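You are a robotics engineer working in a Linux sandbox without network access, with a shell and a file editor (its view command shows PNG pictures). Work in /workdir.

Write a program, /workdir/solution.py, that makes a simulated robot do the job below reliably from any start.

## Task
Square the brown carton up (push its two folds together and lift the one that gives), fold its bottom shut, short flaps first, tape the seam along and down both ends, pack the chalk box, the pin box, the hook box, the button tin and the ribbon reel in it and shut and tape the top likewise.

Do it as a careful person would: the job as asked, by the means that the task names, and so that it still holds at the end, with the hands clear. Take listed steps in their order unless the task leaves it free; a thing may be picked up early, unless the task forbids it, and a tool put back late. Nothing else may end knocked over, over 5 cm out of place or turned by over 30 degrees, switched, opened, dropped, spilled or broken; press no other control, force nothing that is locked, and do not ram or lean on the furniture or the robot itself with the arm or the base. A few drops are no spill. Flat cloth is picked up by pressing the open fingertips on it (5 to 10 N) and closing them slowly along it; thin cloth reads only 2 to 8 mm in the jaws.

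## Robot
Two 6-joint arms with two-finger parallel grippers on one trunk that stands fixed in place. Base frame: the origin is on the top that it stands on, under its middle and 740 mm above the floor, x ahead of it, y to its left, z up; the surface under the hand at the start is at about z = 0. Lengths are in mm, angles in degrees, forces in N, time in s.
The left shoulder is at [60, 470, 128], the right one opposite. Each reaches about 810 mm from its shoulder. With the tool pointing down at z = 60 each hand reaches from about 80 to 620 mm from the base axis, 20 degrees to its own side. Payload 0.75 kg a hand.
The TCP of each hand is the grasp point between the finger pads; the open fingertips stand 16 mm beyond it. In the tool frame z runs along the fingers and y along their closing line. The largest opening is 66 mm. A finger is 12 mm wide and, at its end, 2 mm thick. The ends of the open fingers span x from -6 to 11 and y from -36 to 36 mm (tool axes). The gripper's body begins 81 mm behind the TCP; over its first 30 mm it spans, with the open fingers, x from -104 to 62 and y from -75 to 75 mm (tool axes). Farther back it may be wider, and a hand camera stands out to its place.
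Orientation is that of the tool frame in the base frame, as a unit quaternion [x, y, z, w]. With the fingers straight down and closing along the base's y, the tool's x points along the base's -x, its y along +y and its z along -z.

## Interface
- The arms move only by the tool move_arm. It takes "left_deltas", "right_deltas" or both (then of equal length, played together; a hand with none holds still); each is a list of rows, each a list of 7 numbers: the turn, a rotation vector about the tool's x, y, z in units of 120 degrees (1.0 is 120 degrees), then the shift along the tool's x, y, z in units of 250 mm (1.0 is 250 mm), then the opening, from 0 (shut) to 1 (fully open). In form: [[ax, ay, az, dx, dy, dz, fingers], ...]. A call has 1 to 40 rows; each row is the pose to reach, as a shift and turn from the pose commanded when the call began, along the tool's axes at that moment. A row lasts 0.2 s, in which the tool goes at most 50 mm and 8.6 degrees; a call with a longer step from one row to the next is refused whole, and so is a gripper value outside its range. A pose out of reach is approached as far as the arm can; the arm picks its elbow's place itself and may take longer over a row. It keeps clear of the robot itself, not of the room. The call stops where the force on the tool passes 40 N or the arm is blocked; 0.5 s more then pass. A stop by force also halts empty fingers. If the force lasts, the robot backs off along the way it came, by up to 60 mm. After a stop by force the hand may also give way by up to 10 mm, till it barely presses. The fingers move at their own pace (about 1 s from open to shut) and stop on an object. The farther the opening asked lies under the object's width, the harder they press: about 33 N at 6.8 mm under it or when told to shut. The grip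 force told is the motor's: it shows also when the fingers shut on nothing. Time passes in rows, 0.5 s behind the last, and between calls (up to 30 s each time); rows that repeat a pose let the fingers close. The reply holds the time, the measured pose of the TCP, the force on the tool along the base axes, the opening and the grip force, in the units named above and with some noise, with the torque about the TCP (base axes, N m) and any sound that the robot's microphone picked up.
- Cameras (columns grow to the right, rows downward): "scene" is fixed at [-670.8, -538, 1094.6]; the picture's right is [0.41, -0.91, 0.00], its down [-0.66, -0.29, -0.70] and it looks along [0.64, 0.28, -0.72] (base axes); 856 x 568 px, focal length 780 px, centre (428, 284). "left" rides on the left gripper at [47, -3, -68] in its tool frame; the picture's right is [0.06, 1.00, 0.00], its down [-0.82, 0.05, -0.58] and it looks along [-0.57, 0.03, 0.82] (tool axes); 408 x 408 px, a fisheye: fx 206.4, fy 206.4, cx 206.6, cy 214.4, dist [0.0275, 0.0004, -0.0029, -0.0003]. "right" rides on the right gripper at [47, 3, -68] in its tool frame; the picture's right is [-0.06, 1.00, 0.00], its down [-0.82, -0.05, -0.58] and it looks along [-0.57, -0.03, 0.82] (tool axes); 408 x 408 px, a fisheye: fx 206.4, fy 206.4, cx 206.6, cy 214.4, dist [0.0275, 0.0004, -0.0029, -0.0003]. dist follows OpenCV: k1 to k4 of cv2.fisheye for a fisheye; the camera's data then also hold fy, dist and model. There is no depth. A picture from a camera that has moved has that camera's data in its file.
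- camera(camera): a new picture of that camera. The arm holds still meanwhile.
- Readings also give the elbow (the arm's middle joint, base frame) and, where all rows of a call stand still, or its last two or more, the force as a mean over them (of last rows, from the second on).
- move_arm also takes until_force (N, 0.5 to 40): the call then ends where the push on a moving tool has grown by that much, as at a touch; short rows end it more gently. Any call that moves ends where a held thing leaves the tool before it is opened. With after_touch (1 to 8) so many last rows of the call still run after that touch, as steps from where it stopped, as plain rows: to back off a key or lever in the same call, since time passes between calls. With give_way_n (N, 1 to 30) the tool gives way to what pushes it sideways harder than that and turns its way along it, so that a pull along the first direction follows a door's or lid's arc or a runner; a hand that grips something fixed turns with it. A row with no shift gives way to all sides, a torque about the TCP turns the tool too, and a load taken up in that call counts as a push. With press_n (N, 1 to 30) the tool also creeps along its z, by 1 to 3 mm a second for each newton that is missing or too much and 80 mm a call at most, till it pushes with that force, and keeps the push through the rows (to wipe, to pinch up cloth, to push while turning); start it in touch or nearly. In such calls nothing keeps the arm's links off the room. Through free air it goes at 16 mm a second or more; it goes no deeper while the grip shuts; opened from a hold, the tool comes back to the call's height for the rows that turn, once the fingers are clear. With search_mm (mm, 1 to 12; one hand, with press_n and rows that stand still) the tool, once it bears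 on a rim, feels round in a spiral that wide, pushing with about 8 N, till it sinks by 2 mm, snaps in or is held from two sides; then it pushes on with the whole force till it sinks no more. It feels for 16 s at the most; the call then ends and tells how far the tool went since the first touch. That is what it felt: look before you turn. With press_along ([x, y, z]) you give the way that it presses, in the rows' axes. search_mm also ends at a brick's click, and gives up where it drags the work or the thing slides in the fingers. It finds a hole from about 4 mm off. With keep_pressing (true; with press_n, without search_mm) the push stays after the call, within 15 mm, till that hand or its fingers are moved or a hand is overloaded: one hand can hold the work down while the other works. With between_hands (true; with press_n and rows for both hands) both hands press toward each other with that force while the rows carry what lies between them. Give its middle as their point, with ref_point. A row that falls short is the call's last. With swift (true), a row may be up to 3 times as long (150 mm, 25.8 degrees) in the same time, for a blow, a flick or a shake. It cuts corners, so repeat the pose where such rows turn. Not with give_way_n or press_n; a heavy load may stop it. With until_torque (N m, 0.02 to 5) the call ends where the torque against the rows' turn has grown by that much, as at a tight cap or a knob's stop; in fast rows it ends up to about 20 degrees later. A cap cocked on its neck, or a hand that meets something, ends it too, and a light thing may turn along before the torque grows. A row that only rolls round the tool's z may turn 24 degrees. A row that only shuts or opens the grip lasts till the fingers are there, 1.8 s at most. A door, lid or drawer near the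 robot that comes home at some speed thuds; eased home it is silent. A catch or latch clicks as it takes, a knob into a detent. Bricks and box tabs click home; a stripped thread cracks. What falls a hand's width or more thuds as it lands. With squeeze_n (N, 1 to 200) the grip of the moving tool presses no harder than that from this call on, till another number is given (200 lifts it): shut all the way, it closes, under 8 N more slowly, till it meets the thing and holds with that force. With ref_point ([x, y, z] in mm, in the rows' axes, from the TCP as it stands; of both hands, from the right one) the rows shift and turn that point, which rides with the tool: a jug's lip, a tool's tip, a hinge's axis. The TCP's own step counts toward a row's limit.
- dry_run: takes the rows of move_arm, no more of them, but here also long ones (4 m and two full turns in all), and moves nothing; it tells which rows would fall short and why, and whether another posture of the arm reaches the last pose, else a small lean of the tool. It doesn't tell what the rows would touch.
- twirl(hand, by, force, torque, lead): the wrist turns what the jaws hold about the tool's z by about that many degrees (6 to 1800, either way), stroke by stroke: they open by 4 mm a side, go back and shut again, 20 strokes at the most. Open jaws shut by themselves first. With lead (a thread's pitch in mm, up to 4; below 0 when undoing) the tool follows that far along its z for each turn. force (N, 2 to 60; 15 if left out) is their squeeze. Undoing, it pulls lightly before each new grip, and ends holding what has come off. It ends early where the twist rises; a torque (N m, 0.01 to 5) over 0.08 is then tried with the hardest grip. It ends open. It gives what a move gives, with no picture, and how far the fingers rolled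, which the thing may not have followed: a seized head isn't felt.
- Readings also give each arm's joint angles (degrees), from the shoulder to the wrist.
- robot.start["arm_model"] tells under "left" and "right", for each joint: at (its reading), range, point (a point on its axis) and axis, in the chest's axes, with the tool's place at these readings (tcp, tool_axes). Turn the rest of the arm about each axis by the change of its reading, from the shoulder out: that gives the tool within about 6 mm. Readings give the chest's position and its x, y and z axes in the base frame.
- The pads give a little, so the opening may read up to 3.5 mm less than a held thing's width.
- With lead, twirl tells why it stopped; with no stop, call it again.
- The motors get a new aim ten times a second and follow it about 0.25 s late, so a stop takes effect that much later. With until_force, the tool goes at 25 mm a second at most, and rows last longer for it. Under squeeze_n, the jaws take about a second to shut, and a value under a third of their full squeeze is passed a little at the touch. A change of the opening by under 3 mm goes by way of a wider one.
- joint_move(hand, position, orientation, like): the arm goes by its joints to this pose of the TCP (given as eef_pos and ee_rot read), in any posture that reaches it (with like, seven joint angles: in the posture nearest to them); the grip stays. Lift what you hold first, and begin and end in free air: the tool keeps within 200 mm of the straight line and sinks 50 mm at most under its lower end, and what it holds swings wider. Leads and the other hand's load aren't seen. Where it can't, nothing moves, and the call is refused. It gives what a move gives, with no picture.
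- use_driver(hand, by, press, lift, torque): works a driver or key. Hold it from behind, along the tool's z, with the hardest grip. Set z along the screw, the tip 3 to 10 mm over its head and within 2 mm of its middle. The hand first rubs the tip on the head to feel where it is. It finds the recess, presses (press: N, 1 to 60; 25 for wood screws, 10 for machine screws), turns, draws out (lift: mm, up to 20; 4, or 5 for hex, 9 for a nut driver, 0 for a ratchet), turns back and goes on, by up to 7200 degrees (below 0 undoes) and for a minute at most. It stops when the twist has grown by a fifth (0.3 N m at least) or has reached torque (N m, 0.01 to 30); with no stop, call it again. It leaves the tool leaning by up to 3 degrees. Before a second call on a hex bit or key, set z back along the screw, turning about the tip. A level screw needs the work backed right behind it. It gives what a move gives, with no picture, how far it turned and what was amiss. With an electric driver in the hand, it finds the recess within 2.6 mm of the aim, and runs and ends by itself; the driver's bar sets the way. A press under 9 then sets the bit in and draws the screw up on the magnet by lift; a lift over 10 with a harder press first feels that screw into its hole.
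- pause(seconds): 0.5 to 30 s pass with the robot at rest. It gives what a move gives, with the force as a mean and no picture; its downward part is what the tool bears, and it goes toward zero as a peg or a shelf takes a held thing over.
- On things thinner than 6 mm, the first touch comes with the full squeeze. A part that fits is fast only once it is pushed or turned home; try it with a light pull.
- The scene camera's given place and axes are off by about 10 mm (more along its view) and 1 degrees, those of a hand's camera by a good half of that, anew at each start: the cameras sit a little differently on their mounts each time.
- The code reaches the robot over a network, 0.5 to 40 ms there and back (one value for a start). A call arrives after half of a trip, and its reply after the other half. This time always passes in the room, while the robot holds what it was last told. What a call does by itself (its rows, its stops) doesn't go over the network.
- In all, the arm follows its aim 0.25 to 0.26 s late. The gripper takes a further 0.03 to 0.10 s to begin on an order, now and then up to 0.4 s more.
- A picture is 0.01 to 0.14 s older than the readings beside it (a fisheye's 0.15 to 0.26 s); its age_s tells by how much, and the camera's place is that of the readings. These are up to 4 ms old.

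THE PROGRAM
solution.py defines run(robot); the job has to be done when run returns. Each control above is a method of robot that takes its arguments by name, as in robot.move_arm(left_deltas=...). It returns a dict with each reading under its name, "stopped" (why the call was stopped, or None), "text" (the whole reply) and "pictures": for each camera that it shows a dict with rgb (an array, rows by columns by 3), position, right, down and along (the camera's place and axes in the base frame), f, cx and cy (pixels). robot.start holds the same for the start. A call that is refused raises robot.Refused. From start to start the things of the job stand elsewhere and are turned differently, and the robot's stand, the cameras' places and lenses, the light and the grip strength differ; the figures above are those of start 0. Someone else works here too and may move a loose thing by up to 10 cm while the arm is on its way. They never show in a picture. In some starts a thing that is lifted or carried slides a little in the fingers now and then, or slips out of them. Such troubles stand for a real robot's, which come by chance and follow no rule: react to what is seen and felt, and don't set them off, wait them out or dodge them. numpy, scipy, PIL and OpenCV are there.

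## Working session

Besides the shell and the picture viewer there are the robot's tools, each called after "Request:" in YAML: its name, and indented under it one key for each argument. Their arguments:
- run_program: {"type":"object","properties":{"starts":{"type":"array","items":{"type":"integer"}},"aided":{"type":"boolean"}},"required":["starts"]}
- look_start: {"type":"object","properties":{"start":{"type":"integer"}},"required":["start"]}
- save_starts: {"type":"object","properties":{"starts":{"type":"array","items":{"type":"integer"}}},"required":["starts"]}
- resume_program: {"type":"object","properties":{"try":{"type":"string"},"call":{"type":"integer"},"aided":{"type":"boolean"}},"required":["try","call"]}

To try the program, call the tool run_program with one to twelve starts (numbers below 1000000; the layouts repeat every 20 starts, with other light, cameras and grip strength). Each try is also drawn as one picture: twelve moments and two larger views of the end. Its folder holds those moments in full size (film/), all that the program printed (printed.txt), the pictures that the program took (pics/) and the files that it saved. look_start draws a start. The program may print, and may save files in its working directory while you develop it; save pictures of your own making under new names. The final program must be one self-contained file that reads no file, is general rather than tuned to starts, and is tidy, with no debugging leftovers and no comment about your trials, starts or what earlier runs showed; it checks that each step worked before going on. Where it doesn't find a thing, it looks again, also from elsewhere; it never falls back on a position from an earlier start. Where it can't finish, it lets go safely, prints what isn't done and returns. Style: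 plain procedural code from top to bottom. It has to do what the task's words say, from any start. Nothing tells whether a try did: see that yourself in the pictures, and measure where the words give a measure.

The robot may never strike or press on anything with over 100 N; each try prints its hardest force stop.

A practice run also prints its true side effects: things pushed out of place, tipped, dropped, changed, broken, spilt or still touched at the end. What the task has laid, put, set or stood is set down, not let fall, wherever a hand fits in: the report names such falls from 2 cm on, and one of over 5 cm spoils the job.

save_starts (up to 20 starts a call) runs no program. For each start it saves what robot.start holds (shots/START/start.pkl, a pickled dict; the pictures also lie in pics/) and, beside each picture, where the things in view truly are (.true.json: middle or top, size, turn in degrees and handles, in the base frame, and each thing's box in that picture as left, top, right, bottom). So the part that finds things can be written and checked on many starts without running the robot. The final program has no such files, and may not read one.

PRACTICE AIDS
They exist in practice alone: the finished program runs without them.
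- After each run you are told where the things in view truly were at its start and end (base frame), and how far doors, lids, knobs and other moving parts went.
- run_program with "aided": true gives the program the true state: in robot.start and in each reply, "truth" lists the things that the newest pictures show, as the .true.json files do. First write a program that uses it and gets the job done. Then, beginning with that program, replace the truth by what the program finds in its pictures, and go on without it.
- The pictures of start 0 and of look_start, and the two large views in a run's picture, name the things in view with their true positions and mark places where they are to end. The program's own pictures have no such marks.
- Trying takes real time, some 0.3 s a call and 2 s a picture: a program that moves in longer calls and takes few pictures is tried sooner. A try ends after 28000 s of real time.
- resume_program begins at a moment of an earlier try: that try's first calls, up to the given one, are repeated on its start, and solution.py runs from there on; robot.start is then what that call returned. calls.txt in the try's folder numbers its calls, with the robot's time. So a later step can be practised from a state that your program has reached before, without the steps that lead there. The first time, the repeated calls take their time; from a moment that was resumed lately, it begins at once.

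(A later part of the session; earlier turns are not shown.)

Request:
run_program:
  starts: [172,173,174,175,176,177,178,179,180,181,182,183]
  aided: true

```text
start 172: the program ran to its end; ended at 1246 s after 727 calls; force stops 0; side effects: none; picture: runs/075_start172/film.png
truly, at the start (base frame, mm): brown carton middle [135.0, -227.0, 2.0], turned -98.0 degrees; chalk box middle [272.0, 204.0, 26.0], turned -102.0 degrees; brown carton inside top [96.0, -221.0, 79.0], turned -98.0 degrees; pin box middle [150.0, 39.0, 23.0], turned -95.0 degrees; hook box middle [164.0, 138.0, 25.0], turned -99.0 degrees; button tin middle [246.0, 20.0, 26.0], turned -98.0 degrees; ribbon reel middle [261.0, 110.0, 26.0], turned -108.0 degrees; trimmings board middle [212.0, 119.0, 6.0], turned -98.0 degrees; brown carton left top flap middle [219.0, -203.0, 8.0], turned to 0.0 degrees (shut 90.0, open 0.0); brown carton front top flap middle [218.0, -239.0, 2.0], turned to 0.0 degrees (shut 90.0, open 0.0); brown carton left wall middle [140.0, -192.0, 8.0], turned to 2.0 degrees (shut 90.0, open 0.0); green t-shirt middle [633.0, 4.0, 29.0]; carton leaflet middle [484.0, -352.0, 133.0], turned -79.0 degrees; purple shorts middle [465.0, 284.0, 22.0]; brown carton back top flap middle [196.0, -387.0, 11.0], turned to 0.0 degrees (shut 90.0, open 0.0); brown carton left bottom flap middle [61.0, -180.0, 8.0], turned to 0.0 degrees (shut 90.0, open 0.0)
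truly, at the end (base frame, mm): brown carton middle [166.0, -172.0, 47.0], turned -5.0 degrees; red tape gun middle [135.0, -666.0, 29.0], turned -1.0 degrees; trimmings board middle [211.0, 121.0, 6.0], turned -95.0 degrees; purple shorts middle [465.0, 284.0, 22.0]; brown carton back top flap middle [153.0, -287.0, 93.0], turned to 90.2 degrees (shut 90.0, open 0.0)
truly, parts that move: brown carton left top flap turns from 90 (shut) to 0 (open) degrees: 0 at the start, 0 to 148.3 on the way, 90.9 at the end; brown carton front top flap turns from 90 (shut) to 0 (open) degrees: 0 at the start, -105.4 to 90.5 on the way, 90.4 at the end; brown carton left wall turns from 90 (shut) to 0 (open) degrees: 2 at the start, 2 to 135 on the way, 91.1 at the end; brown carton back top flap turns from 90 (shut) to 0 (open) degrees: 0 at the start, -107.9 to 90.5 on the way, 90.2 at the end; brown carton left bottom flap turns from 90 (shut) to 0 (open) degrees: 0 at the start, 0 to 150.3 on the way, 89.7 at the end; brown carton back wall turns from 90 (shut) to 0 (open) degrees: 178 at the start, 45 to 178 on the way, 88.9 at the end; brown carton front bottom flap turns from 90 (shut) to 0 (open) degrees: 0 at the start, -60.1 to 90.5 on the way, 90 at the end; brown carton back bottom flap turns from 90 (shut) to 0 (open) degrees: 0 at the start, -69.8 to 90.5 on the way, 90 at the end

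start 173: the program ran to its end; ended at 1294 s after 767 calls; force stops 0; side effects: none; picture: runs/075_start173/film.png
truly, at the start (base frame, mm): chalk box middle [320.0, -1.0, 26.0], turned -176.0 degrees; brown carton inside top [147.0, -279.0, 79.0], turned -106.0 degrees; pin box middle [129.0, 73.0, 23.0], turned -169.0 degrees; hook box middle [228.0, 86.0, 25.0], turned -173.0 degrees; button tin middle [136.0, -25.0, 26.0], turned -173.0 degrees; ribbon reel middle [227.0, -15.0, 26.0], turned 177.0 degrees; carton leaflet middle [507.0, -350.0, 133.0], turned -72.0 degrees; purple shorts middle [464.0, 284.0, 22.0]; brown carton front top flap middle [266.0, -312.0, 2.0], turned to 0.0 degrees (shut 90.0, open 0.0); brown carton left top flap middle [272.0, -278.0, 8.0], turned to 0.0 degrees (shut 90.0, open 0.0); brown carton back top flap middle [225.0, -457.0, 11.0], turned to 0.0 degrees (shut 90.0, open 0.0); brown carton left wall middle [195.0, -256.0, 8.0], turned to 2.0 degrees (shut 90.0, open 0.0); brown carton back wall middle [144.0, -434.0, 11.0], turned to 178.0 degrees (shut 90.0, open 0.0); brown carton left bottom flap middle [118.0, -234.0, 8.0], turned to 0.0 degrees (shut 90.0, open 0.0); brown carton front bottom flap middle [104.0, -267.0, 2.0], turned to 0.0 degrees (shut 90.0, open 0.0); brown carton back bottom flap middle [63.0, -411.0, 11.0], turned to 0.0 degrees (shut 90.0, open 0.0)
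truly, at the end (base frame, mm): brown carton middle [172.0, -171.0, 47.0], turned -5.0 degrees; red tape gun middle [141.0, -652.0, 29.0], turned 6.0 degrees; trimmings board middle [225.0, 40.0, 6.0], turned 179.0 degrees; purple shorts middle [464.0, 284.0, 22.0]; brown carton front top flap middle [169.0, -209.0, 93.0], turned to 90.3 degrees (shut 90.0, open 0.0); brown carton right top flap middle [237.0, -252.0, 89.0], turned to 90.8 degrees (shut 90.0, open 0.0); brown carton back wall middle [154.0, -323.0, 47.0], turned to 87.8 degrees (shut 90.0, open 0.0); brown carton right wall middle [274.0, -256.0, 47.0], turned to 92.2 degrees (shut 90.0, open 0.0); brown carton back top flap middle [157.0, -285.0, 93.0], turned to 90.1 degrees (shut 90.0, open 0.0); brown carton left top flap middle [89.0, -242.0, 89.0], turned to 90.5 degrees (shut 90.0, open 0.0)
truly, parts that move: brown carton front top flap turns from 90 (shut) to 0 (open) degrees: 0 at the start, -103.2 to 90.4 on the way, 90.3 at the end; brown carton left top flap turns from 90 (shut) to 0 (open) degrees: 0 at the start, 0 to 149.5 on the way, 90.5 at the end; brown carton back top flap turns from 90 (shut) to 0 (open) degrees: 0 at the start, -104.1 to 90.4 on the way, 90.1 at the end; brown carton left wall turns from 90 (shut) to 0 (open) degrees: 2 at the start, 2 to 135 on the way, 92.2 at the end; brown carton back wall turns from 90 (shut) to 0 (open) degrees: 178 at the start, 45 to 178 on the way, 87.8 at the end; brown carton left bottom flap turns from 90 (shut) to 0 (open) degrees: 0 at the start, 0 to 147.4 on the way, 89.7 at the end; brown carton front bottom flap turns from 90 (shut) to 0 (open) degrees: 0 at the start, -66.2 to 90.4 on the way, 90 at the end; brown carton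 back bottom flap turns from 90 (shut) to 0 (open) degrees: 0 at the start, -63.2 to 90.3 on the way, 90 at the end

start 174: the program ran to its end; ended at 958 s after 505 calls; force stops 0; side effects: pk goods was pushed out of place; picture: runs/075_start174/film.png
truly, at the start (base frame, mm): brown carton middle [150.0, -281.0, 2.0], turned -82.0 degrees; chalk box middle [163.0, 37.0, 26.0], turned 12.0 degrees; brown carton inside top [111.0, -287.0, 79.0], turned -82.0 degrees; pin box middle [362.0, -9.0, 23.0], turned 19.0 degrees; hook box middle [266.0, -36.0, 25.0], turned 15.0 degrees; button tin middle [342.0, 87.0, 26.0], turned 16.0 degrees; ribbon reel middle [252.0, 64.0, 26.0], turned 6.0 degrees; brown carton back top flap middle [254.0, -418.0, 11.0], turned to 0.0 degrees (shut 90.0, open 0.0); carton leaflet middle [457.0, -360.0, 133.0], turned -95.0 degrees; brown carton back wall middle [171.0, -430.0, 11.0], turned to 178.0 degrees (shut 90.0, open 0.0); purple shorts middle [465.0, 284.0, 22.0]; red tape gun middle [160.0, -650.0, 29.0], turned -2.0 degrees; brown carton back bottom flap middle [88.0, -441.0, 11.0], turned to 0.0 degrees (shut 90.0, open 0.0); brown carton front top flap middle [233.0, -269.0, 2.0], turned to 0.0 degrees (shut 90.0, open 0.0); brown carton left top flap middle [225.0, -235.0, 8.0], turned to 0.0 degrees (shut 90.0, open 0.0); brown carton left wall middle [146.0, -246.0, 8.0], turned to 2.0 degrees (shut 90.0, open 0.0)
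truly, at the end (base frame, mm): brown carton middle [217.0, 90.0, 122.0], turned -169.0 degrees; chalk box middle [33.0, 289.0, 26.0], turned 10.0 degrees; brown carton inside top [232.0, 14.0, 161.0], turned -169.0 degrees; pin box middle [232.0, 238.0, 23.0], turned 18.0 degrees; hook box middle [135.0, 213.0, 25.0], turned 14.0 degrees; button tin middle [214.0, 334.0, 26.0], turned 14.0 degrees; ribbon reel middle [124.0, 314.0, 26.0], turned 4.0 degrees; brown carton front bottom flap middle [223.0, 60.0, 190.0], turned to 53.3 degrees (shut 90.0, open 0.0); brown carton left bottom flap middle [304.0, 29.0, 164.0], turned to 88.8 degrees (shut 90.0, open 0.0); carton leaflet middle [476.0, -354.0, 133.0], turned -91.0 degrees; red tape gun middle [378.0, -686.0, 29.0], turned 127.0 degrees; brown carton left wall middle [342.0, 36.0, 122.0], turned to 89.9 degrees (shut 90.0, open 0.0); brown carton back bottom flap middle [241.0, -31.0, 190.0], turned to 53.3 degrees (shut 90.0, open 0.0); brown carton right bottom flap middle [160.0, 0.0, 164.0], turned to 88.5 degrees (shut 90.0, open 0.0); brown carton front top flap middle [217.0, 89.0, 38.0], turned to 1.2 degrees (shut 90.0, open 0.0); trimmings board middle [134.0, 265.0, 6.0], turned 14.0 degrees
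truly, parts that move: brown carton back top flap turns from 90 (shut) to 0 (open) degrees: 0 at the start, -3 to 2.4 on the way, 1.8 at the end; brown carton back wall turns from 90 (shut) to 0 (open) degrees: 178 at the start, 45 to 178 on the way, 90.1 at the end; brown carton back bottom flap turns from 90 (shut) to 0 (open) degrees: 0 at the start, -67.9 to 90.5 on the way, 53.3 at the end; brown carton front top flap turns from 90 (shut) to 0 (open) degrees: 0 at the start, -2.5 to 2.3 on the way, 1.2 at the end; brown carton left top flap turns from 90 (shut) to 0 (open) degrees: 0 at the start, 0 to 0 on the way, 0 at the end; brown carton left wall turns from 90 (shut) to 0 (open) degrees: 2 at the start, 2 to 135 on the way, 89.9 at the end; brown carton left bottom flap turns from 90 (shut) to 0 (open) degrees: 0 at the start, 0 to 146.4 on the way, 88.8 at the end; brown carton front bottom flap turns from 90 (shut) to 0 (open) degrees: 0 at the start, -66.6 to 90.5 on the way, 53.3 at the end

start 175: the program ran to its end; ended at 1344 s after 765 calls; force stops 0; side effects: none; picture: runs/075_start175/film.png
truly, at the start (base frame, mm): brown carton middle [61.0, -239.0, 2.0], turned -99.0 degrees; chalk box middle [115.0, -52.0, 26.0], turned 87.0 degrees; brown carton inside top [22.0, -232.0, 79.0], turned -99.0 degrees; pin box middle [212.0, 129.0, 23.0], turned 94.0 degrees; hook box middle [212.0, 29.0, 25.0], turned 90.0 degrees; button tin middle [114.0, 134.0, 26.0], turned 90.0 degrees; ribbon reel middle [112.0, 42.0, 26.0], turned 80.0 degrees; trimmings board middle [162.0, 41.0, 6.0], turned 90.0 degrees; carton leaflet middle [436.0, -271.0, 133.0], turned -81.0 degrees; brown carton back top flap middle [120.0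, -400.0, 11.0], turned to 0.0 degrees (shut 90.0, open 0.0); brown carton left top flap middle [145.0, -217.0, 8.0], turned to 0.0 degrees (shut 90.0, open 0.0); brown carton front top flap middle [144.0, -252.0, 2.0], turned to 0.0 degrees (shut 90.0, open 0.0); green t-shirt middle [583.0, 54.0, 29.0]; brown carton left wall middle [67.0, -204.0, 8.0], turned to 2.0 degrees (shut 90.0, open 0.0); brown carton back wall middle [37.0, -387.0, 11.0], turned to 178.0 degrees (shut 90.0, open 0.0); red tape gun middle [131.0, -652.0, 29.0], turned 21.0 degrees
truly, at the end (base frame, mm): brown carton middle [172.0, -167.0, 47.0], turned -4.0 degrees; red tape gun middle [134.0, -650.0, 29.0], turned 21.0 degrees; trimmings board middle [163.0, 43.0, 6.0], turned 90.0 degrees; brown carton front top flap middle [169.0, -205.0, 93.0], turned to 90.3 degrees (shut 90.0, open 0.0); purple shorts middle [414.0, 334.0, 22.0]; brown carton left top flap middle [91.0, -239.0, 89.0], turned to 90.5 degrees (shut 90.0, open 0.0); brown carton back wall middle [157.0, -320.0, 47.0], turned to 88.9 degrees (shut 90.0, open 0.0); brown carton back top flap middle [160.0, -282.0, 93.0], turned to 90.1 degrees (shut 90.0, open 0.0); brown carton left wall middle [53.0, -235.0, 47.0], turned to 91.1 degrees (shut 90.0, open 0.0); green t-shirt middle [583.0, 54.0, 29.0]
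truly, parts that move: brown carton back top flap turns from 90 (shut) to 0 (open) degrees: 0 at the start, -101.2 to 90.4 on the way, 90.1 at the end; brown carton left top flap turns from 90 (shut) to 0 (open) degrees: 0 at the start, 0 to 148 on the way, 90.5 at the end; brown carton front top flap turns from 90 (shut) to 0 (open) degrees: 0 at the start, -104.7 to 90.4 on the way, 90.3 at the end; brown carton left wall turns from 90 (shut) to 0 (open) degrees: 2 at the start, 2 to 135 on the way, 91.1 at the end; brown carton back wall turns from 90 (shut) to 0 (open) degrees: 178 at the start, 45 to 178 on the way, 88.9 at the end; brown carton left bottom flap turns from 90 (shut) to 0 (open) degrees: 0 at the start, 0 to 149.9 on the way, 89.7 at the end; brown carton front bottom flap turns from 90 (shut) to 0 (open) degrees: 0 at the start, -56 to 90.5 on the way, 90 at the end; brown carton back bottom flap turns from 90 (shut) to 0 (open) degrees: 0 at the start, -63 to 90.4 on the way, 90 at the end

start 176: the program ran to its end; ended at 1334 s after 787 calls; force stops 0; side effects: none; picture: runs/075_start176/film.png
truly, at the start (base frame, mm): chalk box middle [324.0, 156.0, 26.0], turned -86.0 degrees; brown carton inside top [224.0, -319.0, 79.0], turned -138.0 degrees; pin box middle [251.0, -36.0, 23.0], turned -79.0 degrees; hook box middle [237.0, 63.0, 25.0], turned -83.0 degrees; button tin middle [348.0, -29.0, 26.0], turned -82.0 degrees; ribbon reel middle [338.0, 63.0, 26.0], turned -92.0 degrees; brown carton left wall middle [277.0, -325.0, 8.0], turned to 2.0 degrees (shut 90.0, open 0.0); brown carton left top flap middle [330.0, -384.0, 8.0], turned to 0.0 degrees (shut 90.0, open 0.0); brown carton front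 top flap middle [307.0, -411.0, 2.0], turned to 0.0 degrees (shut 90.0, open 0.0); brown carton left bottom flap middle [224.0, -265.0, 8.0], turned to 0.0 degrees (shut 90.0, open 0.0); brown carton front bottom flap middle [195.0, -286.0, 2.0], turned to 0.0 degrees (shut 90.0, open 0.0); carton leaflet middle [506.0, -325.0, 133.0], turned -89.0 degrees; brown carton back wall middle [139.0, -449.0, 11.0], turned to 178.0 degrees (shut 90.0, open 0.0); purple shorts middle [464.0, 284.0, 22.0]; brown carton back top flap middle [195.0, -511.0, 11.0], turned to 0.0 degrees (shut 90.0, open 0.0); brown carton back bottom flap middle [83.0, -386.0, 11.0], turned to 0.0 degrees (shut 90.0, open 0.0)
truly, at the end (base frame, mm): brown carton middle [171.0, -169.0, 47.0], turned -5.0 degrees; red tape gun middle [183.0, -681.0, 29.0], turned -8.0 degrees; trimmings board middle [288.0, 65.0, 6.0], turned -89.0 degrees; purple shorts middle [464.0, 284.0, 22.0]; green t-shirt middle [633.0, 4.0, 29.0]; brown carton back wall middle [152.0, -322.0, 47.0], turned to 87.7 degrees (shut 90.0, open 0.0); brown carton front top flap middle [168.0, -207.0, 93.0], turned to 90.3 degrees (shut 90.0, open 0.0); brown carton back top flap middle [155.0, -284.0, 93.0], turned to 90.1 degrees (shut 90.0, open 0.0)
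truly, parts that move: brown carton left wall turns from 90 (shut) to 0 (open) degrees: 2 at the start, 2 to 135 on the way, 92.3 at the end; brown carton left top flap turns from 90 (shut) to 0 (open) degrees: 0 at the start, 0 to 149.4 on the way, 90.5 at the end; brown carton front top flap turns from 90 (shut) to 0 (open) degrees: 0 at the start, -104.8 to 90.4 on the way, 90.3 at the end; brown carton left bottom flap turns from 90 (shut) to 0 (open) degrees: 0 at the start, 0 to 147.2 on the way, 89.7 at the end; brown carton front bottom flap turns from 90 (shut) to 0 (open) degrees: 0 at the start, -65.7 to 90.4 on the way, 90 at the end; brown carton back wall turns from 90 (shut) to 0 (open) degrees: 178 at the start, 45 to 178 on the way, 87.7 at the end; brown carton back top flap turns from 90 (shut) to 0 (open) degrees: 0 at the start, -106 to 90.4 on the way, 90.1 at the end; brown carton back bottom flap turns from 90 (shut) to 0 (open) degrees: 0 at the start, -57.9 to 90.3 on the way, 90 at the end

start 177: the program ran to its end; ended at 1664 s after 950 calls; force stops 0; side effects: none; picture: runs/075_start177/film.png
truly, at the start (base frame, mm): chalk box middle [397.0, -26.0, 26.0], turned -174.0 degrees; brown carton inside top [90.0, -268.0, 79.0], turned -71.0 degrees; pin box middle [203.0, 40.0, 23.0], turned -167.0 degrees; hook box middle [301.0, 57.0, 25.0], turned -171.0 degrees; button tin middle [214.0, -57.0, 26.0], turned -170.0 degrees; ribbon reel middle [305.0, -44.0, 26.0], turned 180.0 degrees; carton leaflet middle [498.0, -362.0, 133.0], turned -87.0 degrees; brown carton back top flap middle [255.0, -371.0, 11.0], turned to 0.0 degrees (shut 90.0, open 0.0); purple shorts middle [465.0, 284.0, 22.0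]; brown carton back wall middle [175.0, -398.0, 11.0], turned to 178.0 degrees (shut 90.0, open 0.0); brown carton front top flap middle [207.0, -229.0, 2.0], turned to 0.0 degrees (shut 90.0, open 0.0); red tape gun middle [180.0, -632.0, 29.0], turned 7.0 degrees; brown carton back bottom flap middle [96.0, -424.0, 11.0], turned to 0.0 degrees (shut 90.0, open 0.0); brown carton left top flap middle [192.0, -197.0, 8.0], turned to 0.0 degrees (shut 90.0, open 0.0); brown carton left wall middle [116.0, -222.0, 8.0], turned to 2.0 degrees (shut 90.0, open 0.0); brown carton front bottom flap middle [48.0, -282.0, 2.0], turned to 0.0 degrees (shut 90.0, open 0.0)
truly, at the end (base frame, mm): brown carton middle [171.0, -171.0, 47.0], turned -5.0 degrees; red tape gun middle [182.0, -645.0, 29.0], turned 6.0 degrees; trimmings board middle [297.0, 5.0, 6.0], turned -176.0 degrees; purple shorts middle [465.0, 284.0, 22.0]; brown carton front top flap middle [168.0, -209.0, 93.0], turned to 90.3 degrees (shut 90.0, open 0.0); green t-shirt middle [633.0, 4.0, 29.0]; brown carton right top flap middle [235.0, -252.0, 89.0], turned to 90.8 degrees (shut 90.0, open 0.0); brown carton right wall middle [273.0, -257.0, 47.0], turned to 92.1 degrees (shut 90.0, open 0.0); brown carton back wall middle [152.0, -323.0, 47.0], turned to 87.9 degrees (shut 90.0, open 0.0); brown carton back top flap middle [155.0, -285.0, 93.0], turned to 90.0 degrees (shut 90.0, open 0.0)
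truly, parts that move: brown carton back top flap turns from 90 (shut) to 0 (open) degrees: 0 at the start, -104.4 to 90.4 on the way, 90 at the end; brown carton back wall turns from 90 (shut) to 0 (open) degrees: 178 at the start, 45 to 178 on the way, 87.9 at the end; brown carton front top flap turns from 90 (shut) to 0 (open) degrees: 0 at the start, -104.9 to 90.4 on the way, 90.3 at the end; brown carton back bottom flap turns from 90 (shut) to 0 (open) degrees: 0 at the start, -63 to 90.4 on the way, 90 at the end; brown carton left top flap turns from 90 (shut) to 0 (open) degrees: 0 at the start, 0 to 149.5 on the way, 90.6 at the end; brown carton left wall turns from 90 (shut) to 0 (open) degrees: 2 at the start, 2 to 135 on the way, 92.1 at the end; brown carton front bottom flap turns from 90 (shut) to 0 (open) degrees: 0 at the start, -65.9 to 90.4 on the way, 90 at the end; brown carton left bottom flap turns from 90 (shut) to 0 (open) degrees: 0 at the start, 0 to 146.4 on the way, 89.7 at the end

start 178: the program ran to its end; ended at 1244 s after 733 calls; force stops 0; side effects: none; picture: runs/075_start178/film.png
truly, at the start (base frame, mm): brown carton middle [186.0, -181.0, 2.0], turned -107.0 degrees; chalk box middle [356.0, 6.0, 26.0], turned 175.0 degrees; brown carton inside top [148.0, -169.0, 79.0], turned -107.0 degrees; pin box middle [178.0, 109.0, 23.0], turned -178.0 degrees; hook box middle [278.0, 107.0, 25.0], turned 178.0 degrees; button tin middle [170.0, 12.0, 26.0], turned 178.0 degrees; ribbon reel middle [262.0, 7.0, 26.0], turned 168.0 degrees; trimmings board middle [265.0, 57.0, 6.0], turned 178.0 degrees; brown carton left top flap middle [273.0, -170.0, 8.0], turned to 0.0 degrees (shut 90.0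, open 0.0); brown carton left wall middle [196.0, -147.0, 8.0], turned to 2.0 degrees (shut 90.0, open 0.0); carton leaflet middle [502.0, -334.0, 133.0], turned -93.0 degrees; brown carton front top flap middle [266.0, -205.0, 2.0], turned to 0.0 degrees (shut 90.0, open 0.0); brown carton left bottom flap middle [120.0, -124.0, 8.0], turned to 0.0 degrees (shut 90.0, open 0.0); brown carton back top flap middle [223.0, -349.0, 11.0], turned to 0.0 degrees (shut 90.0, open 0.0); brown carton front bottom flap middle [106.0, -157.0, 2.0], turned to 0.0 degrees (shut 90.0, open 0.0); brown carton back wall middle [143.0, -324.0, 11.0], turned to 178.0 degrees (shut 90.0, open 0.0)
truly, at the end (base frame, mm): brown carton middle [173.0, -171.0, 47.0], turned -5.0 degrees; red tape gun middle [184.0, -630.0, 29.0], turned 12.0 degrees; trimmings board middle [263.0, 59.0, 6.0], turned 173.0 degrees; purple shorts middle [465.0, 284.0, 22.0]; brown carton front top flap middle [169.0, -209.0, 93.0], turned to 90.3 degrees (shut 90.0, open 0.0); brown carton back wall middle [154.0, -323.0, 47.0], turned to 88.1 degrees (shut 90.0, open 0.0); green t-shirt middle [633.0, 4.0, 29.0]; brown carton back top flap middle [157.0, -285.0, 93.0], turned to 90.1 degrees (shut 90.0, open 0.0)
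truly, parts that move: brown carton left top flap turns from 90 (shut) to 0 (open) degrees: 0 at the start, 0 to 148.7 on the way, 90.2 at the end; brown carton left wall turns from 90 (shut) to 0 (open) degrees: 2 at the start, 2 to 135 on the way, 91.9 at the end; brown carton front top flap turns from 90 (shut) to 0 (open) degrees: 0 at the start, -104.4 to 90.4 on the way, 90.3 at the end; brown carton left bottom flap turns from 90 (shut) to 0 (open) degrees: 0 at the start, 0 to 147.8 on the way, 89.7 at the end; brown carton back top flap turns from 90 (shut) to 0 (open) degrees: 0 at the start, -105.3 to 90.4 on the way, 90.1 at the end; brown carton front bottom flap turns from 90 (shut) to 0 (open) degrees: 0 at the start, -66.1 to 90.4 on the way, 90 at the end; brown carton back wall turns from 90 (shut) to 0 (open) degrees: 178 at the start, 45 to 178 on the way, 88.1 at the end; brown carton back bottom flap turns from 90 (shut) to 0 (open) degrees: 0 at the start, -54.3 to 90.4 on the way, 90 at the end

start 179: the program ran to its end; ended at 1320 s after 779 calls; force stops 0; side effects: none; picture: runs/075_start179/film.png
truly, at the start (base frame, mm): brown carton middle [104.0, -299.0, 2.0], turned -91.0 degrees; chalk box middle [184.0, -30.0, 26.0], turned 94.0 degrees; brown carton inside top [64.0, -299.0, 79.0], turned -91.0 degrees; pin box middle [257.0, 161.0, 23.0], turned 101.0 degrees; hook box middle [271.0, 62.0, 25.0], turned 97.0 degrees; button tin middle [159.0, 154.0, 26.0], turned 98.0 degrees; ribbon reel middle [170.0, 63.0, 26.0], turned 88.0 degrees; purple shorts middle [464.0, 284.0, 22.0]; carton leaflet middle [495.0, -328.0, 133.0], turned -99.0 degrees; brown carton back top flap middle [186.0,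 -450.0, 11.0], turned to 0.0 degrees (shut 90.0, open 0.0); brown carton front top flap middle [188.0, -300.0, 2.0], turned to 0.0 degrees (shut 90.0, open 0.0); brown carton left top flap middle [184.0, -265.0, 8.0], turned to 0.0 degrees (shut 90.0, open 0.0); brown carton back wall middle [102.0, -449.0, 11.0], turned to 178.0 degrees (shut 90.0, open 0.0); brown carton left wall middle [104.0, -264.0, 8.0], turned to 2.0 degrees (shut 90.0, open 0.0); brown carton back bottom flap middle [18.0, -448.0, 11.0], turned to 0.0 degrees (shut 90.0, open 0.0); brown carton front bottom flap middle [20.0, -298.0, 2.0], turned to 0.0 degrees (shut 90.0, open 0.0)
truly, at the end (base frame, mm): brown carton middle [171.0, -168.0, 47.0], turned -5.0 degrees; red tape gun middle [180.0, -695.0, 29.0], turned 10.0 degrees; trimmings board middle [220.0, 75.0, 6.0], turned 98.0 degrees; purple shorts middle [464.0, 284.0, 22.0]; brown carton front top flap middle [168.0, -206.0, 93.0], turned to 90.3 degrees (shut 90.0, open 0.0); brown carton back wall middle [153.0, -321.0, 47.0], turned to 87.7 degrees (shut 90.0, open 0.0); brown carton back top flap middle [156.0, -283.0, 93.0], turned to 90.1 degrees (shut 90.0, open 0.0); brown carton right top flap middle [236.0, -249.0, 89.0], turned to 90.9 degrees (shut 90.0, open 0.0)
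truly, parts that move: brown carton back top flap turns from 90 (shut) to 0 (open) degrees: 0 at the start, -103.9 to 90.4 on the way, 90.1 at the end; brown carton front top flap turns from 90 (shut) to 0 (open) degrees: 0 at the start, -102.9 to 90.4 on the way, 90.3 at the end; brown carton left top flap turns from 90 (shut) to 0 (open) degrees: 0 at the start, 0 to 149.1 on the way, 90.4 at the end; brown carton back wall turns from 90 (shut) to 0 (open) degrees: 178 at the start, 45 to 178 on the way, 87.7 at the end; brown carton left wall turns from 90 (shut) to 0 (open) degrees: 2 at the start, 2 to 135 on the way, 92.3 at the end; brown carton back bottom flap turns from 90 (shut) to 0 (open) degrees: 0 at the start, -61.1 to 90.4 on the way, 90 at the end; brown carton front bottom flap turns from 90 (shut) to 0 (open) degrees: 0 at the start, -63.6 to 90.4 on the way, 90 at the end; brown carton left bottom flap turns from 90 (shut) to 0 (open) degrees: 0 at the start, 0 to 148.8 on the way, 89.7 at the end

start 180: the program ran to its end; ended at 1414 s after 807 calls; force stops 0; side effects: none; picture: runs/075_start180/film.png
truly, at the start (base frame, mm): brown carton middle [157.0, -300.0, 2.0], turned -89.0 degrees; chalk box middle [176.0, -107.0, 26.0], turned 96.0 degrees; brown carton inside top [117.0, -301.0, 79.0], turned -89.0 degrees; pin box middle [241.0, 87.0, 23.0], turned 104.0 degrees; hook box middle [258.0, -11.0, 25.0], turned 100.0 degrees; button tin middle [143.0, 76.0, 26.0], turned 100.0 degrees; ribbon reel middle [157.0, -15.0, 26.0], turned 90.0 degrees; trimmings board middle [207.0, -8.0, 6.0], turned 100.0 degrees; brown carton back top flap middle [244.0, -448.0, 11.0], turned to 0.0 degrees (shut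 90.0, open 0.0); carton leaflet middle [502.0, -362.0, 133.0], turned -103.0 degrees; brown carton front top flap middle [240.0, -298.0, 2.0], turned to 0.0 degrees (shut 90.0, open 0.0); brown carton back wall middle [160.0, -450.0, 11.0], turned to 178.0 degrees (shut 90.0, open 0.0); brown carton left top flap middle [236.0, -263.0, 8.0], turned to 0.0 degrees (shut 90.0, open 0.0); brown carton left wall middle [156.0, -265.0, 8.0], turned to 2.0 degrees (shut 90.0, open 0.0); brown carton back bottom flap middle [76.0, -452.0, 11.0], turned to 0.0 degrees (shut 90.0, open 0.0); red tape gun middle [180.0, -627.0, 29.0], turned 2.0 degrees
truly, at the end (base frame, mm): brown carton middle [173.0, -167.0, 47.0], turned -4.0 degrees; red tape gun middle [188.0, -645.0, 29.0], turned 1.0 degrees; trimmings board middle [205.0, -1.0, 6.0], turned 100.0 degrees; brown carton front top flap middle [170.0, -206.0, 93.0], turned to 90.4 degrees (shut 90.0, open 0.0); brown carton right wall middle [277.0, -252.0, 47.0], turned to 91.1 degrees (shut 90.0, open 0.0); purple shorts middle [464.0, 284.0, 22.0]; brown carton left top flap middle [92.0, -240.0, 89.0], turned to 90.9 degrees (shut 90.0, open 0.0); brown carton back top flap middle [162.0, -282.0, 93.0], turned to 90.1 degrees (shut 90.0, open 0.0); brown carton back wall middle [159.0, -321.0, 47.0], turned to 88.9 degrees (shut 90.0, open 0.0); brown carton left wall middle [54.0, -236.0, 47.0], turned to 91.1 degrees (shut 90.0, open 0.0); green t-shirt middle [633.0, 4.0, 29.0]
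truly, parts that move: brown carton back top flap turns from 90 (shut) to 0 (open) degrees: 0 at the start, -103.3 to 90.4 on the way, 90.1 at the end; brown carton front top flap turns from 90 (shut) to 0 (open) degrees: 0 at the start, -104.5 to 90.4 on the way, 90.4 at the end; brown carton back wall turns from 90 (shut) to 0 (open) degrees: 178 at the start, 45 to 178 on the way, 88.9 at the end; brown carton left top flap turns from 90 (shut) to 0 (open) degrees: 0 at the start, 0 to 149.8 on the way, 90.9 at the end; brown carton left wall turns from 90 (shut) to 0 (open) degrees: 2 at the start, 2 to 135 on the way, 91.1 at the end; brown carton back bottom flap turns from 90 (shut) to 0 (open) degrees: 0 at the start, -67.8 to 90.4 on the way, 90 at the end; brown carton left bottom flap turns from 90 (shut) to 0 (open) degrees: 0 at the start, 0 to 147.5 on the way, 89.7 at the end; brown carton front bottom flap turns from 90 (shut) to 0 (open) degrees: 0 at the start, -69.3 to 90.4 on the way, 90 at the end

start 181: the program ran to its end; ended at 1285 s after 768 calls; force stops 0; side effects: none; picture: runs/075_start181/film.png
truly, at the start (base frame, mm): brown carton middle [142.0, -233.0, 2.0], turned -78.0 degrees; chalk box middle [370.0, -11.0, 26.0], turned 166.0 degrees; brown carton inside top [103.0, -241.0, 79.0], turned -78.0 degrees; pin box middle [211.0, 118.0, 23.0], turned 173.0 degrees; hook box middle [309.0, 100.0, 25.0], turned 169.0 degrees; button tin middle [187.0, 23.0, 26.0], turned 170.0 degrees; ribbon reel middle [277.0, 4.0, 26.0], turned 160.0 degrees; trimmings board middle [288.0, 53.0, 6.0], turned 170.0 degrees; carton leaflet middle [473.0, -330.0, 133.0], turned -87.0 degrees; brown carton back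 top flap middle [255.0, -363.0, 11.0], turned to 0.0 degrees (shut 90.0, open 0.0); brown carton left top flap middle [213.0, -182.0, 8.0], turned to 0.0 degrees (shut 90.0, open 0.0); brown carton front top flap middle [224.0, -216.0, 2.0], turned to 0.0 degrees (shut 90.0, open 0.0); brown carton back wall middle [173.0, -380.0, 11.0], turned to 178.0 degrees (shut 90.0, open 0.0); brown carton left wall middle [135.0, -199.0, 8.0], turned to 2.0 degrees (shut 90.0, open 0.0); brown carton back bottom flap middle [91.0, -397.0, 11.0], turned to 0.0 degrees (shut 90.0, open 0.0); brown carton front bottom flap middle [60.0, -251.0, 2.0], turned to 0.0 degrees (shut 90.0, open 0.0)
truly, at the end (base frame, mm): brown carton middle [164.0, -170.0, 47.0], turned -5.0 degrees; red tape gun middle [186.0, -659.0, 29.0], turned -10.0 degrees; trimmings board middle [287.0, 53.0, 6.0], turned 165.0 degrees; purple shorts middle [464.0, 284.0, 22.0]; green t-shirt middle [633.0, 4.0, 29.0]; brown carton back wall middle [145.0, -323.0, 47.0], turned to 87.9 degrees (shut 90.0, open 0.0); brown carton front top flap middle [161.0, -208.0, 93.0], turned to 90.3 degrees (shut 90.0, open 0.0); brown carton back top flap middle [148.0, -285.0, 93.0], turned to 90.1 degrees (shut 90.0, open 0.0); brown carton right top flap middle [228.0, -252.0, 89.0], turned to 90.8 degrees (shut 90.0, open 0.0)
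truly, parts that move: brown carton back top flap turns from 90 (shut) to 0 (open) degrees: 0 at the start, -106.3 to 90.4 on the way, 90.1 at the end; brown carton left top flap turns from 90 (shut) to 0 (open) degrees: 0 at the start, 0 to 149.9 on the way, 90.7 at the end; brown carton front top flap turns from 90 (shut) to 0 (open) degrees: 0 at the start, -104 to 90.4 on the way, 90.3 at the end; brown carton back wall turns from 90 (shut) to 0 (open) degrees: 178 at the start, 45 to 178 on the way, 87.9 at the end; brown carton left wall turns from 90 (shut) to 0 (open) degrees: 2 at the start, 2 to 135 on the way, 92.1 at the end; brown carton back bottom flap turns from 90 (shut) to 0 (open) degrees: 0 at the start, -67.5 to 90.4 on the way, 90 at the end; brown carton front bottom flap turns from 90 (shut) to 0 (open) degrees: 0 at the start, -68.4 to 90.4 on the way, 90 at the end; brown carton left bottom flap turns from 90 (shut) to 0 (open) degrees: 0 at the start, -0.2 to 147.5 on the way, 89.7 at the end

start 182: the program ran to its end; ended at 1345 s after 777 calls; force stops 0; side effects: none; picture: runs/075_start182/film.png
truly, at the start (base frame, mm): brown carton middle [123.0, -286.0, 2.0], turned -107.0 degrees; chalk box middle [293.0, 206.0, 26.0], turned -94.0 degrees; brown carton inside top [85.0, -275.0, 79.0], turned -107.0 degrees; pin box middle [195.0, 26.0, 23.0], turned -87.0 degrees; hook box middle [195.0, 126.0, 25.0], turned -91.0 degrees; button tin middle [293.0, 20.0, 26.0], turned -90.0 degrees; ribbon reel middle [295.0, 112.0, 26.0], turned -100.0 degrees; carton leaflet middle [460.0, -324.0, 133.0], turned -90.0 degrees; purple shorts middle [465.0, 284.0, 22.0]; brown carton back top flap middle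 [159.0, -454.0, 11.0], turned to 0.0 degrees (shut 90.0, open 0.0); brown carton front top flap middle [203.0, -311.0, 2.0], turned to 0.0 degrees (shut 90.0, open 0.0); brown carton left top flap middle [210.0, -276.0, 8.0], turned to 0.0 degrees (shut 90.0, open 0.0); red tape gun middle [167.0, -622.0, 29.0], turned -2.0 degrees; brown carton back wall middle [79.0, -430.0, 11.0], turned to 178.0 degrees (shut 90.0, open 0.0); orange t-shirt middle [643.0, -694.0, 29.0]; brown carton left wall middle [134.0, -253.0, 8.0], turned to 2.0 degrees (shut 90.0, open 0.0)
truly, at the end (base frame, mm): brown carton middle [167.0, -169.0, 47.0], turned -5.0 degrees; red tape gun middle [177.0, -656.0, 29.0], turned -4.0 degrees; trimmings board middle [250.0, 115.0, 6.0], turned -92.0 degrees; purple shorts middle [465.0, 284.0, 22.0]; brown carton back wall middle [148.0, -322.0, 47.0], turned to 87.9 degrees (shut 90.0, open 0.0); brown carton back top flap middle [151.0, -284.0, 93.0], turned to 90.1 degrees (shut 90.0, open 0.0)
truly, parts that move: brown carton back top flap turns from 90 (shut) to 0 (open) degrees: 0 at the start, -107.9 to 90.4 on the way, 90.1 at the end; brown carton front top flap turns from 90 (shut) to 0 (open) degrees: 0 at the start, -101.6 to 90.4 on the way, 90.3 at the end; brown carton left top flap turns from 90 (shut) to 0 (open) degrees: 0 at the start, 0 to 148.3 on the way, 90 at the end; brown carton back wall turns from 90 (shut) to 0 (open) degrees: 178 at the start, 45 to 178 on the way, 87.9 at the end; brown carton left wall turns from 90 (shut) to 0 (open) degrees: 2 at the start, 2 to 135 on the way, 92.1 at the end; brown carton left bottom flap turns from 90 (shut) to 0 (open) degrees: 0 at the start, 0 to 146.8 on the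 way, 89.7 at the end; brown carton front bottom flap turns from 90 (shut) to 0 (open) degrees: 0 at the start, -70.6 to 90.4 on the way, 90 at the end; brown carton back bottom flap turns from 90 (shut) to 0 (open) degrees: 0 at the start, -61.3 to 90.4 on the way, 90 at the end

start 183: the program ran to its end; ended at 1422 s after 849 calls; force stops 0; side effects: none; picture: runs/075_start183/film.png
truly, at the start (base frame, mm): brown carton middle [117.0, -283.0, 2.0], turned -83.0 degrees; chalk box middle [256.0, 81.0, 26.0], turned -102.0 degrees; brown carton inside top [78.0, -288.0, 79.0], turned -83.0 degrees; pin box middle [133.0, -83.0, 23.0], turned -95.0 degrees; hook box middle [148.0, 16.0, 25.0], turned -99.0 degrees; button tin middle [229.0, -103.0, 26.0], turned -98.0 degrees; ribbon reel middle [245.0, -12.0, 26.0], turned -108.0 degrees; trimmings board middle [196.0, -3.0, 6.0], turned -98.0 degrees; carton leaflet middle [456.0, -359.0, 133.0], turned -93.0 degrees; brown carton left top flap middle [193.0, -238.0, 8.0], turned to 0.0 degrees (shut 90.0, open 0.0); brown carton back top flap middle [219.0, -422.0, 11.0], turned to 0.0 degrees (shut 90.0, open 0.0); brown carton front top flap middle [201.0, -273.0, 2.0], turned to 0.0 degrees (shut 90.0, open 0.0); brown carton back wall middle [135.0, -432.0, 11.0], turned to 178.0 degrees (shut 90.0, open 0.0); brown carton left wall middle [113.0, -248.0, 8.0], turned to 2.0 degrees (shut 90.0, open 0.0); purple shorts middle [464.0, 284.0, 22.0]; green t-shirt middle [633.0, 4.0, 29.0]
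truly, at the end (base frame, mm): brown carton middle [171.0, -173.0, 47.0], turned -5.0 degrees; red tape gun middle [161.0, -649.0, 29.0], turned 13.0 degrees; trimmings board middle [195.0, 9.0, 6.0], turned -94.0 degrees; brown carton front top flap middle [168.0, -211.0, 93.0], turned to 90.5 degrees (shut 90.0, open 0.0); brown carton right top flap middle [237.0, -255.0, 87.0], turned to 92.8 degrees (shut 90.0, open 0.0); brown carton right wall middle [275.0, -258.0, 47.0], turned to 90.7 degrees (shut 90.0, open 0.0); brown carton left top flap middle [90.0, -243.0, 88.0], turned to 91.9 degrees (shut 90.0, open 0.0); purple shorts middle [464.0, 284.0, 22.0]; brown carton back top flap middle [159.0, -288.0, 93.0], turned to 90.2 degrees (shut 90.0, open 0.0); brown carton back wall middle [156.0, -326.0, 47.0], turned to 89.3 degrees (shut 90.0, open 0.0); brown carton left wall middle [52.0, -240.0, 47.0], turned to 90.7 degrees (shut 90.0, open 0.0)
truly, parts that move: brown carton left top flap turns from 90 (shut) to 0 (open) degrees: 0 at the start, 0 to 147.3 on the way, 91.9 at the end; brown carton back top flap turns from 90 (shut) to 0 (open) degrees: 0 at the start, -105.7 to 90.5 on the way, 90.2 at the end; brown carton front top flap turns from 90 (shut) to 0 (open) degrees: 0 at the start, -109.1 to 90.6 on the way, 90.5 at the end; brown carton back wall turns from 90 (shut) to 0 (open) degrees: 178 at the start, 45 to 178 on the way, 89.3 at the end; brown carton left wall turns from 90 (shut) to 0 (open) degrees: 2 at the start, 2 to 135 on the way, 90.7 at the end; brown carton left bottom flap turns from 90 (shut) to 0 (open) degrees: 0 at the start, 0 to 150.2 on the way, 89.7 at the end; brown carton front bottom flap turns from 90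 (shut) to 0 (open) degrees: 0 at the start, -69.7 to 90.6 on the way, 90.1 at the end; brown carton back bottom flap turns from 90 (shut) to 0 (open) degrees: 0 at the start, -63.4 to 90.6 on the way, 90 at the end
```

```bash
cd /workdir; grep -E '>> (!|PRINT|CRASH|whole)' runs/075*/log.txt | cut -c1-220 | sed 's/runs.075_start//; s/.log.txt//' | head -80; cat dev/l.sh
```

```text
172:>> whole True
172:>> whole True
173:>> whole True
173:>> whole True
174:>> !277 take_gun stopped in row 22 (right hand): the held thing left the tool; the commanded pose is now the measured one 
174:>> PRINT 277 Setback: a thing has slipped from the right hand.
174:>> PRINT 291 Setback: the hand has not got the tape gun.
174:>> PRINT 305 Setback: the hand has not got the tape gun.
174:>> PRINT 349 Setback: the hand has not got the tape gun.
174:>> PRINT 379 Setback: the hand has not got the tape gun.
174:>> PRINT 395 Setback: the hand has not got the tape gun.
174:>> PRINT 444 Setback: the hand has not got the tape gun.
174:>> PRINT 460 Setback: the hand has not got the tape gun.
174:>> PRINT 473 Setback: the tape gun is not to be seen.
174:>> PRINT 486 Setback: the tape gun is not to be seen.
174:>> PRINT 499 Stopped: the hand has not got the tape gun. Not done: shutting and taping its bottom, packing it, shutting and taping its top, sliding the board back to its place, putting the tape 
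174:>> !500 withdraw None left hand out of reach, approached as far as the arm can: row 1 (row 1: the arm can't take that pose from this posture; short by 0.0 mm and 3.0 degrees)
175:>> whole True
175:>> whole True
176:>> whole True
176:>> whole True
177:>> whole True
177:>> PRINT 375 Setback: the tape has not stuck all the way.
177:>> whole True
177:>> PRINT 573 Setback: an item has been moved.
177:>> PRINT 590 Setback: an item has been moved.
177:>> whole True
178:>> whole True
178:>> whole True
179:>> whole True
179:>> whole True
180:>> whole True
180:>> whole True
181:>> whole True
181:>> whole True
182:>> whole True
182:>> whole True
183:>> !289 take_gun stopped in row 9 (right hand): the held thing left the tool; the commanded pose is now the measured one 
183:>> PRINT 289 Setback: a thing has slipped from the right hand.
183:>> whole True
183:>> !584 pick:pin stopped in row 7 (left hand): the held thing left the tool; the commanded pose is now the measured one heard: thud
183:>> PRINT 584 Setback: a thing has slipped from the left hand.
183:>> whole True
#!/bin/bash
# l.sh run first last [width]
awk -v a=$2 -v b=$3 '($1>=a && $1<=b) || ($1==">>" && p){print} {if($1!=">>")p=($1>=a&&$1<=b)}' runs/$1/log.txt | sed 's/STOP stopped in row.*hand): the force on the tool/STOP/; s/ yaw / y/; s/\.0 / /g' | grep -v ' cam ' | cut -c1-${4:-170}
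```

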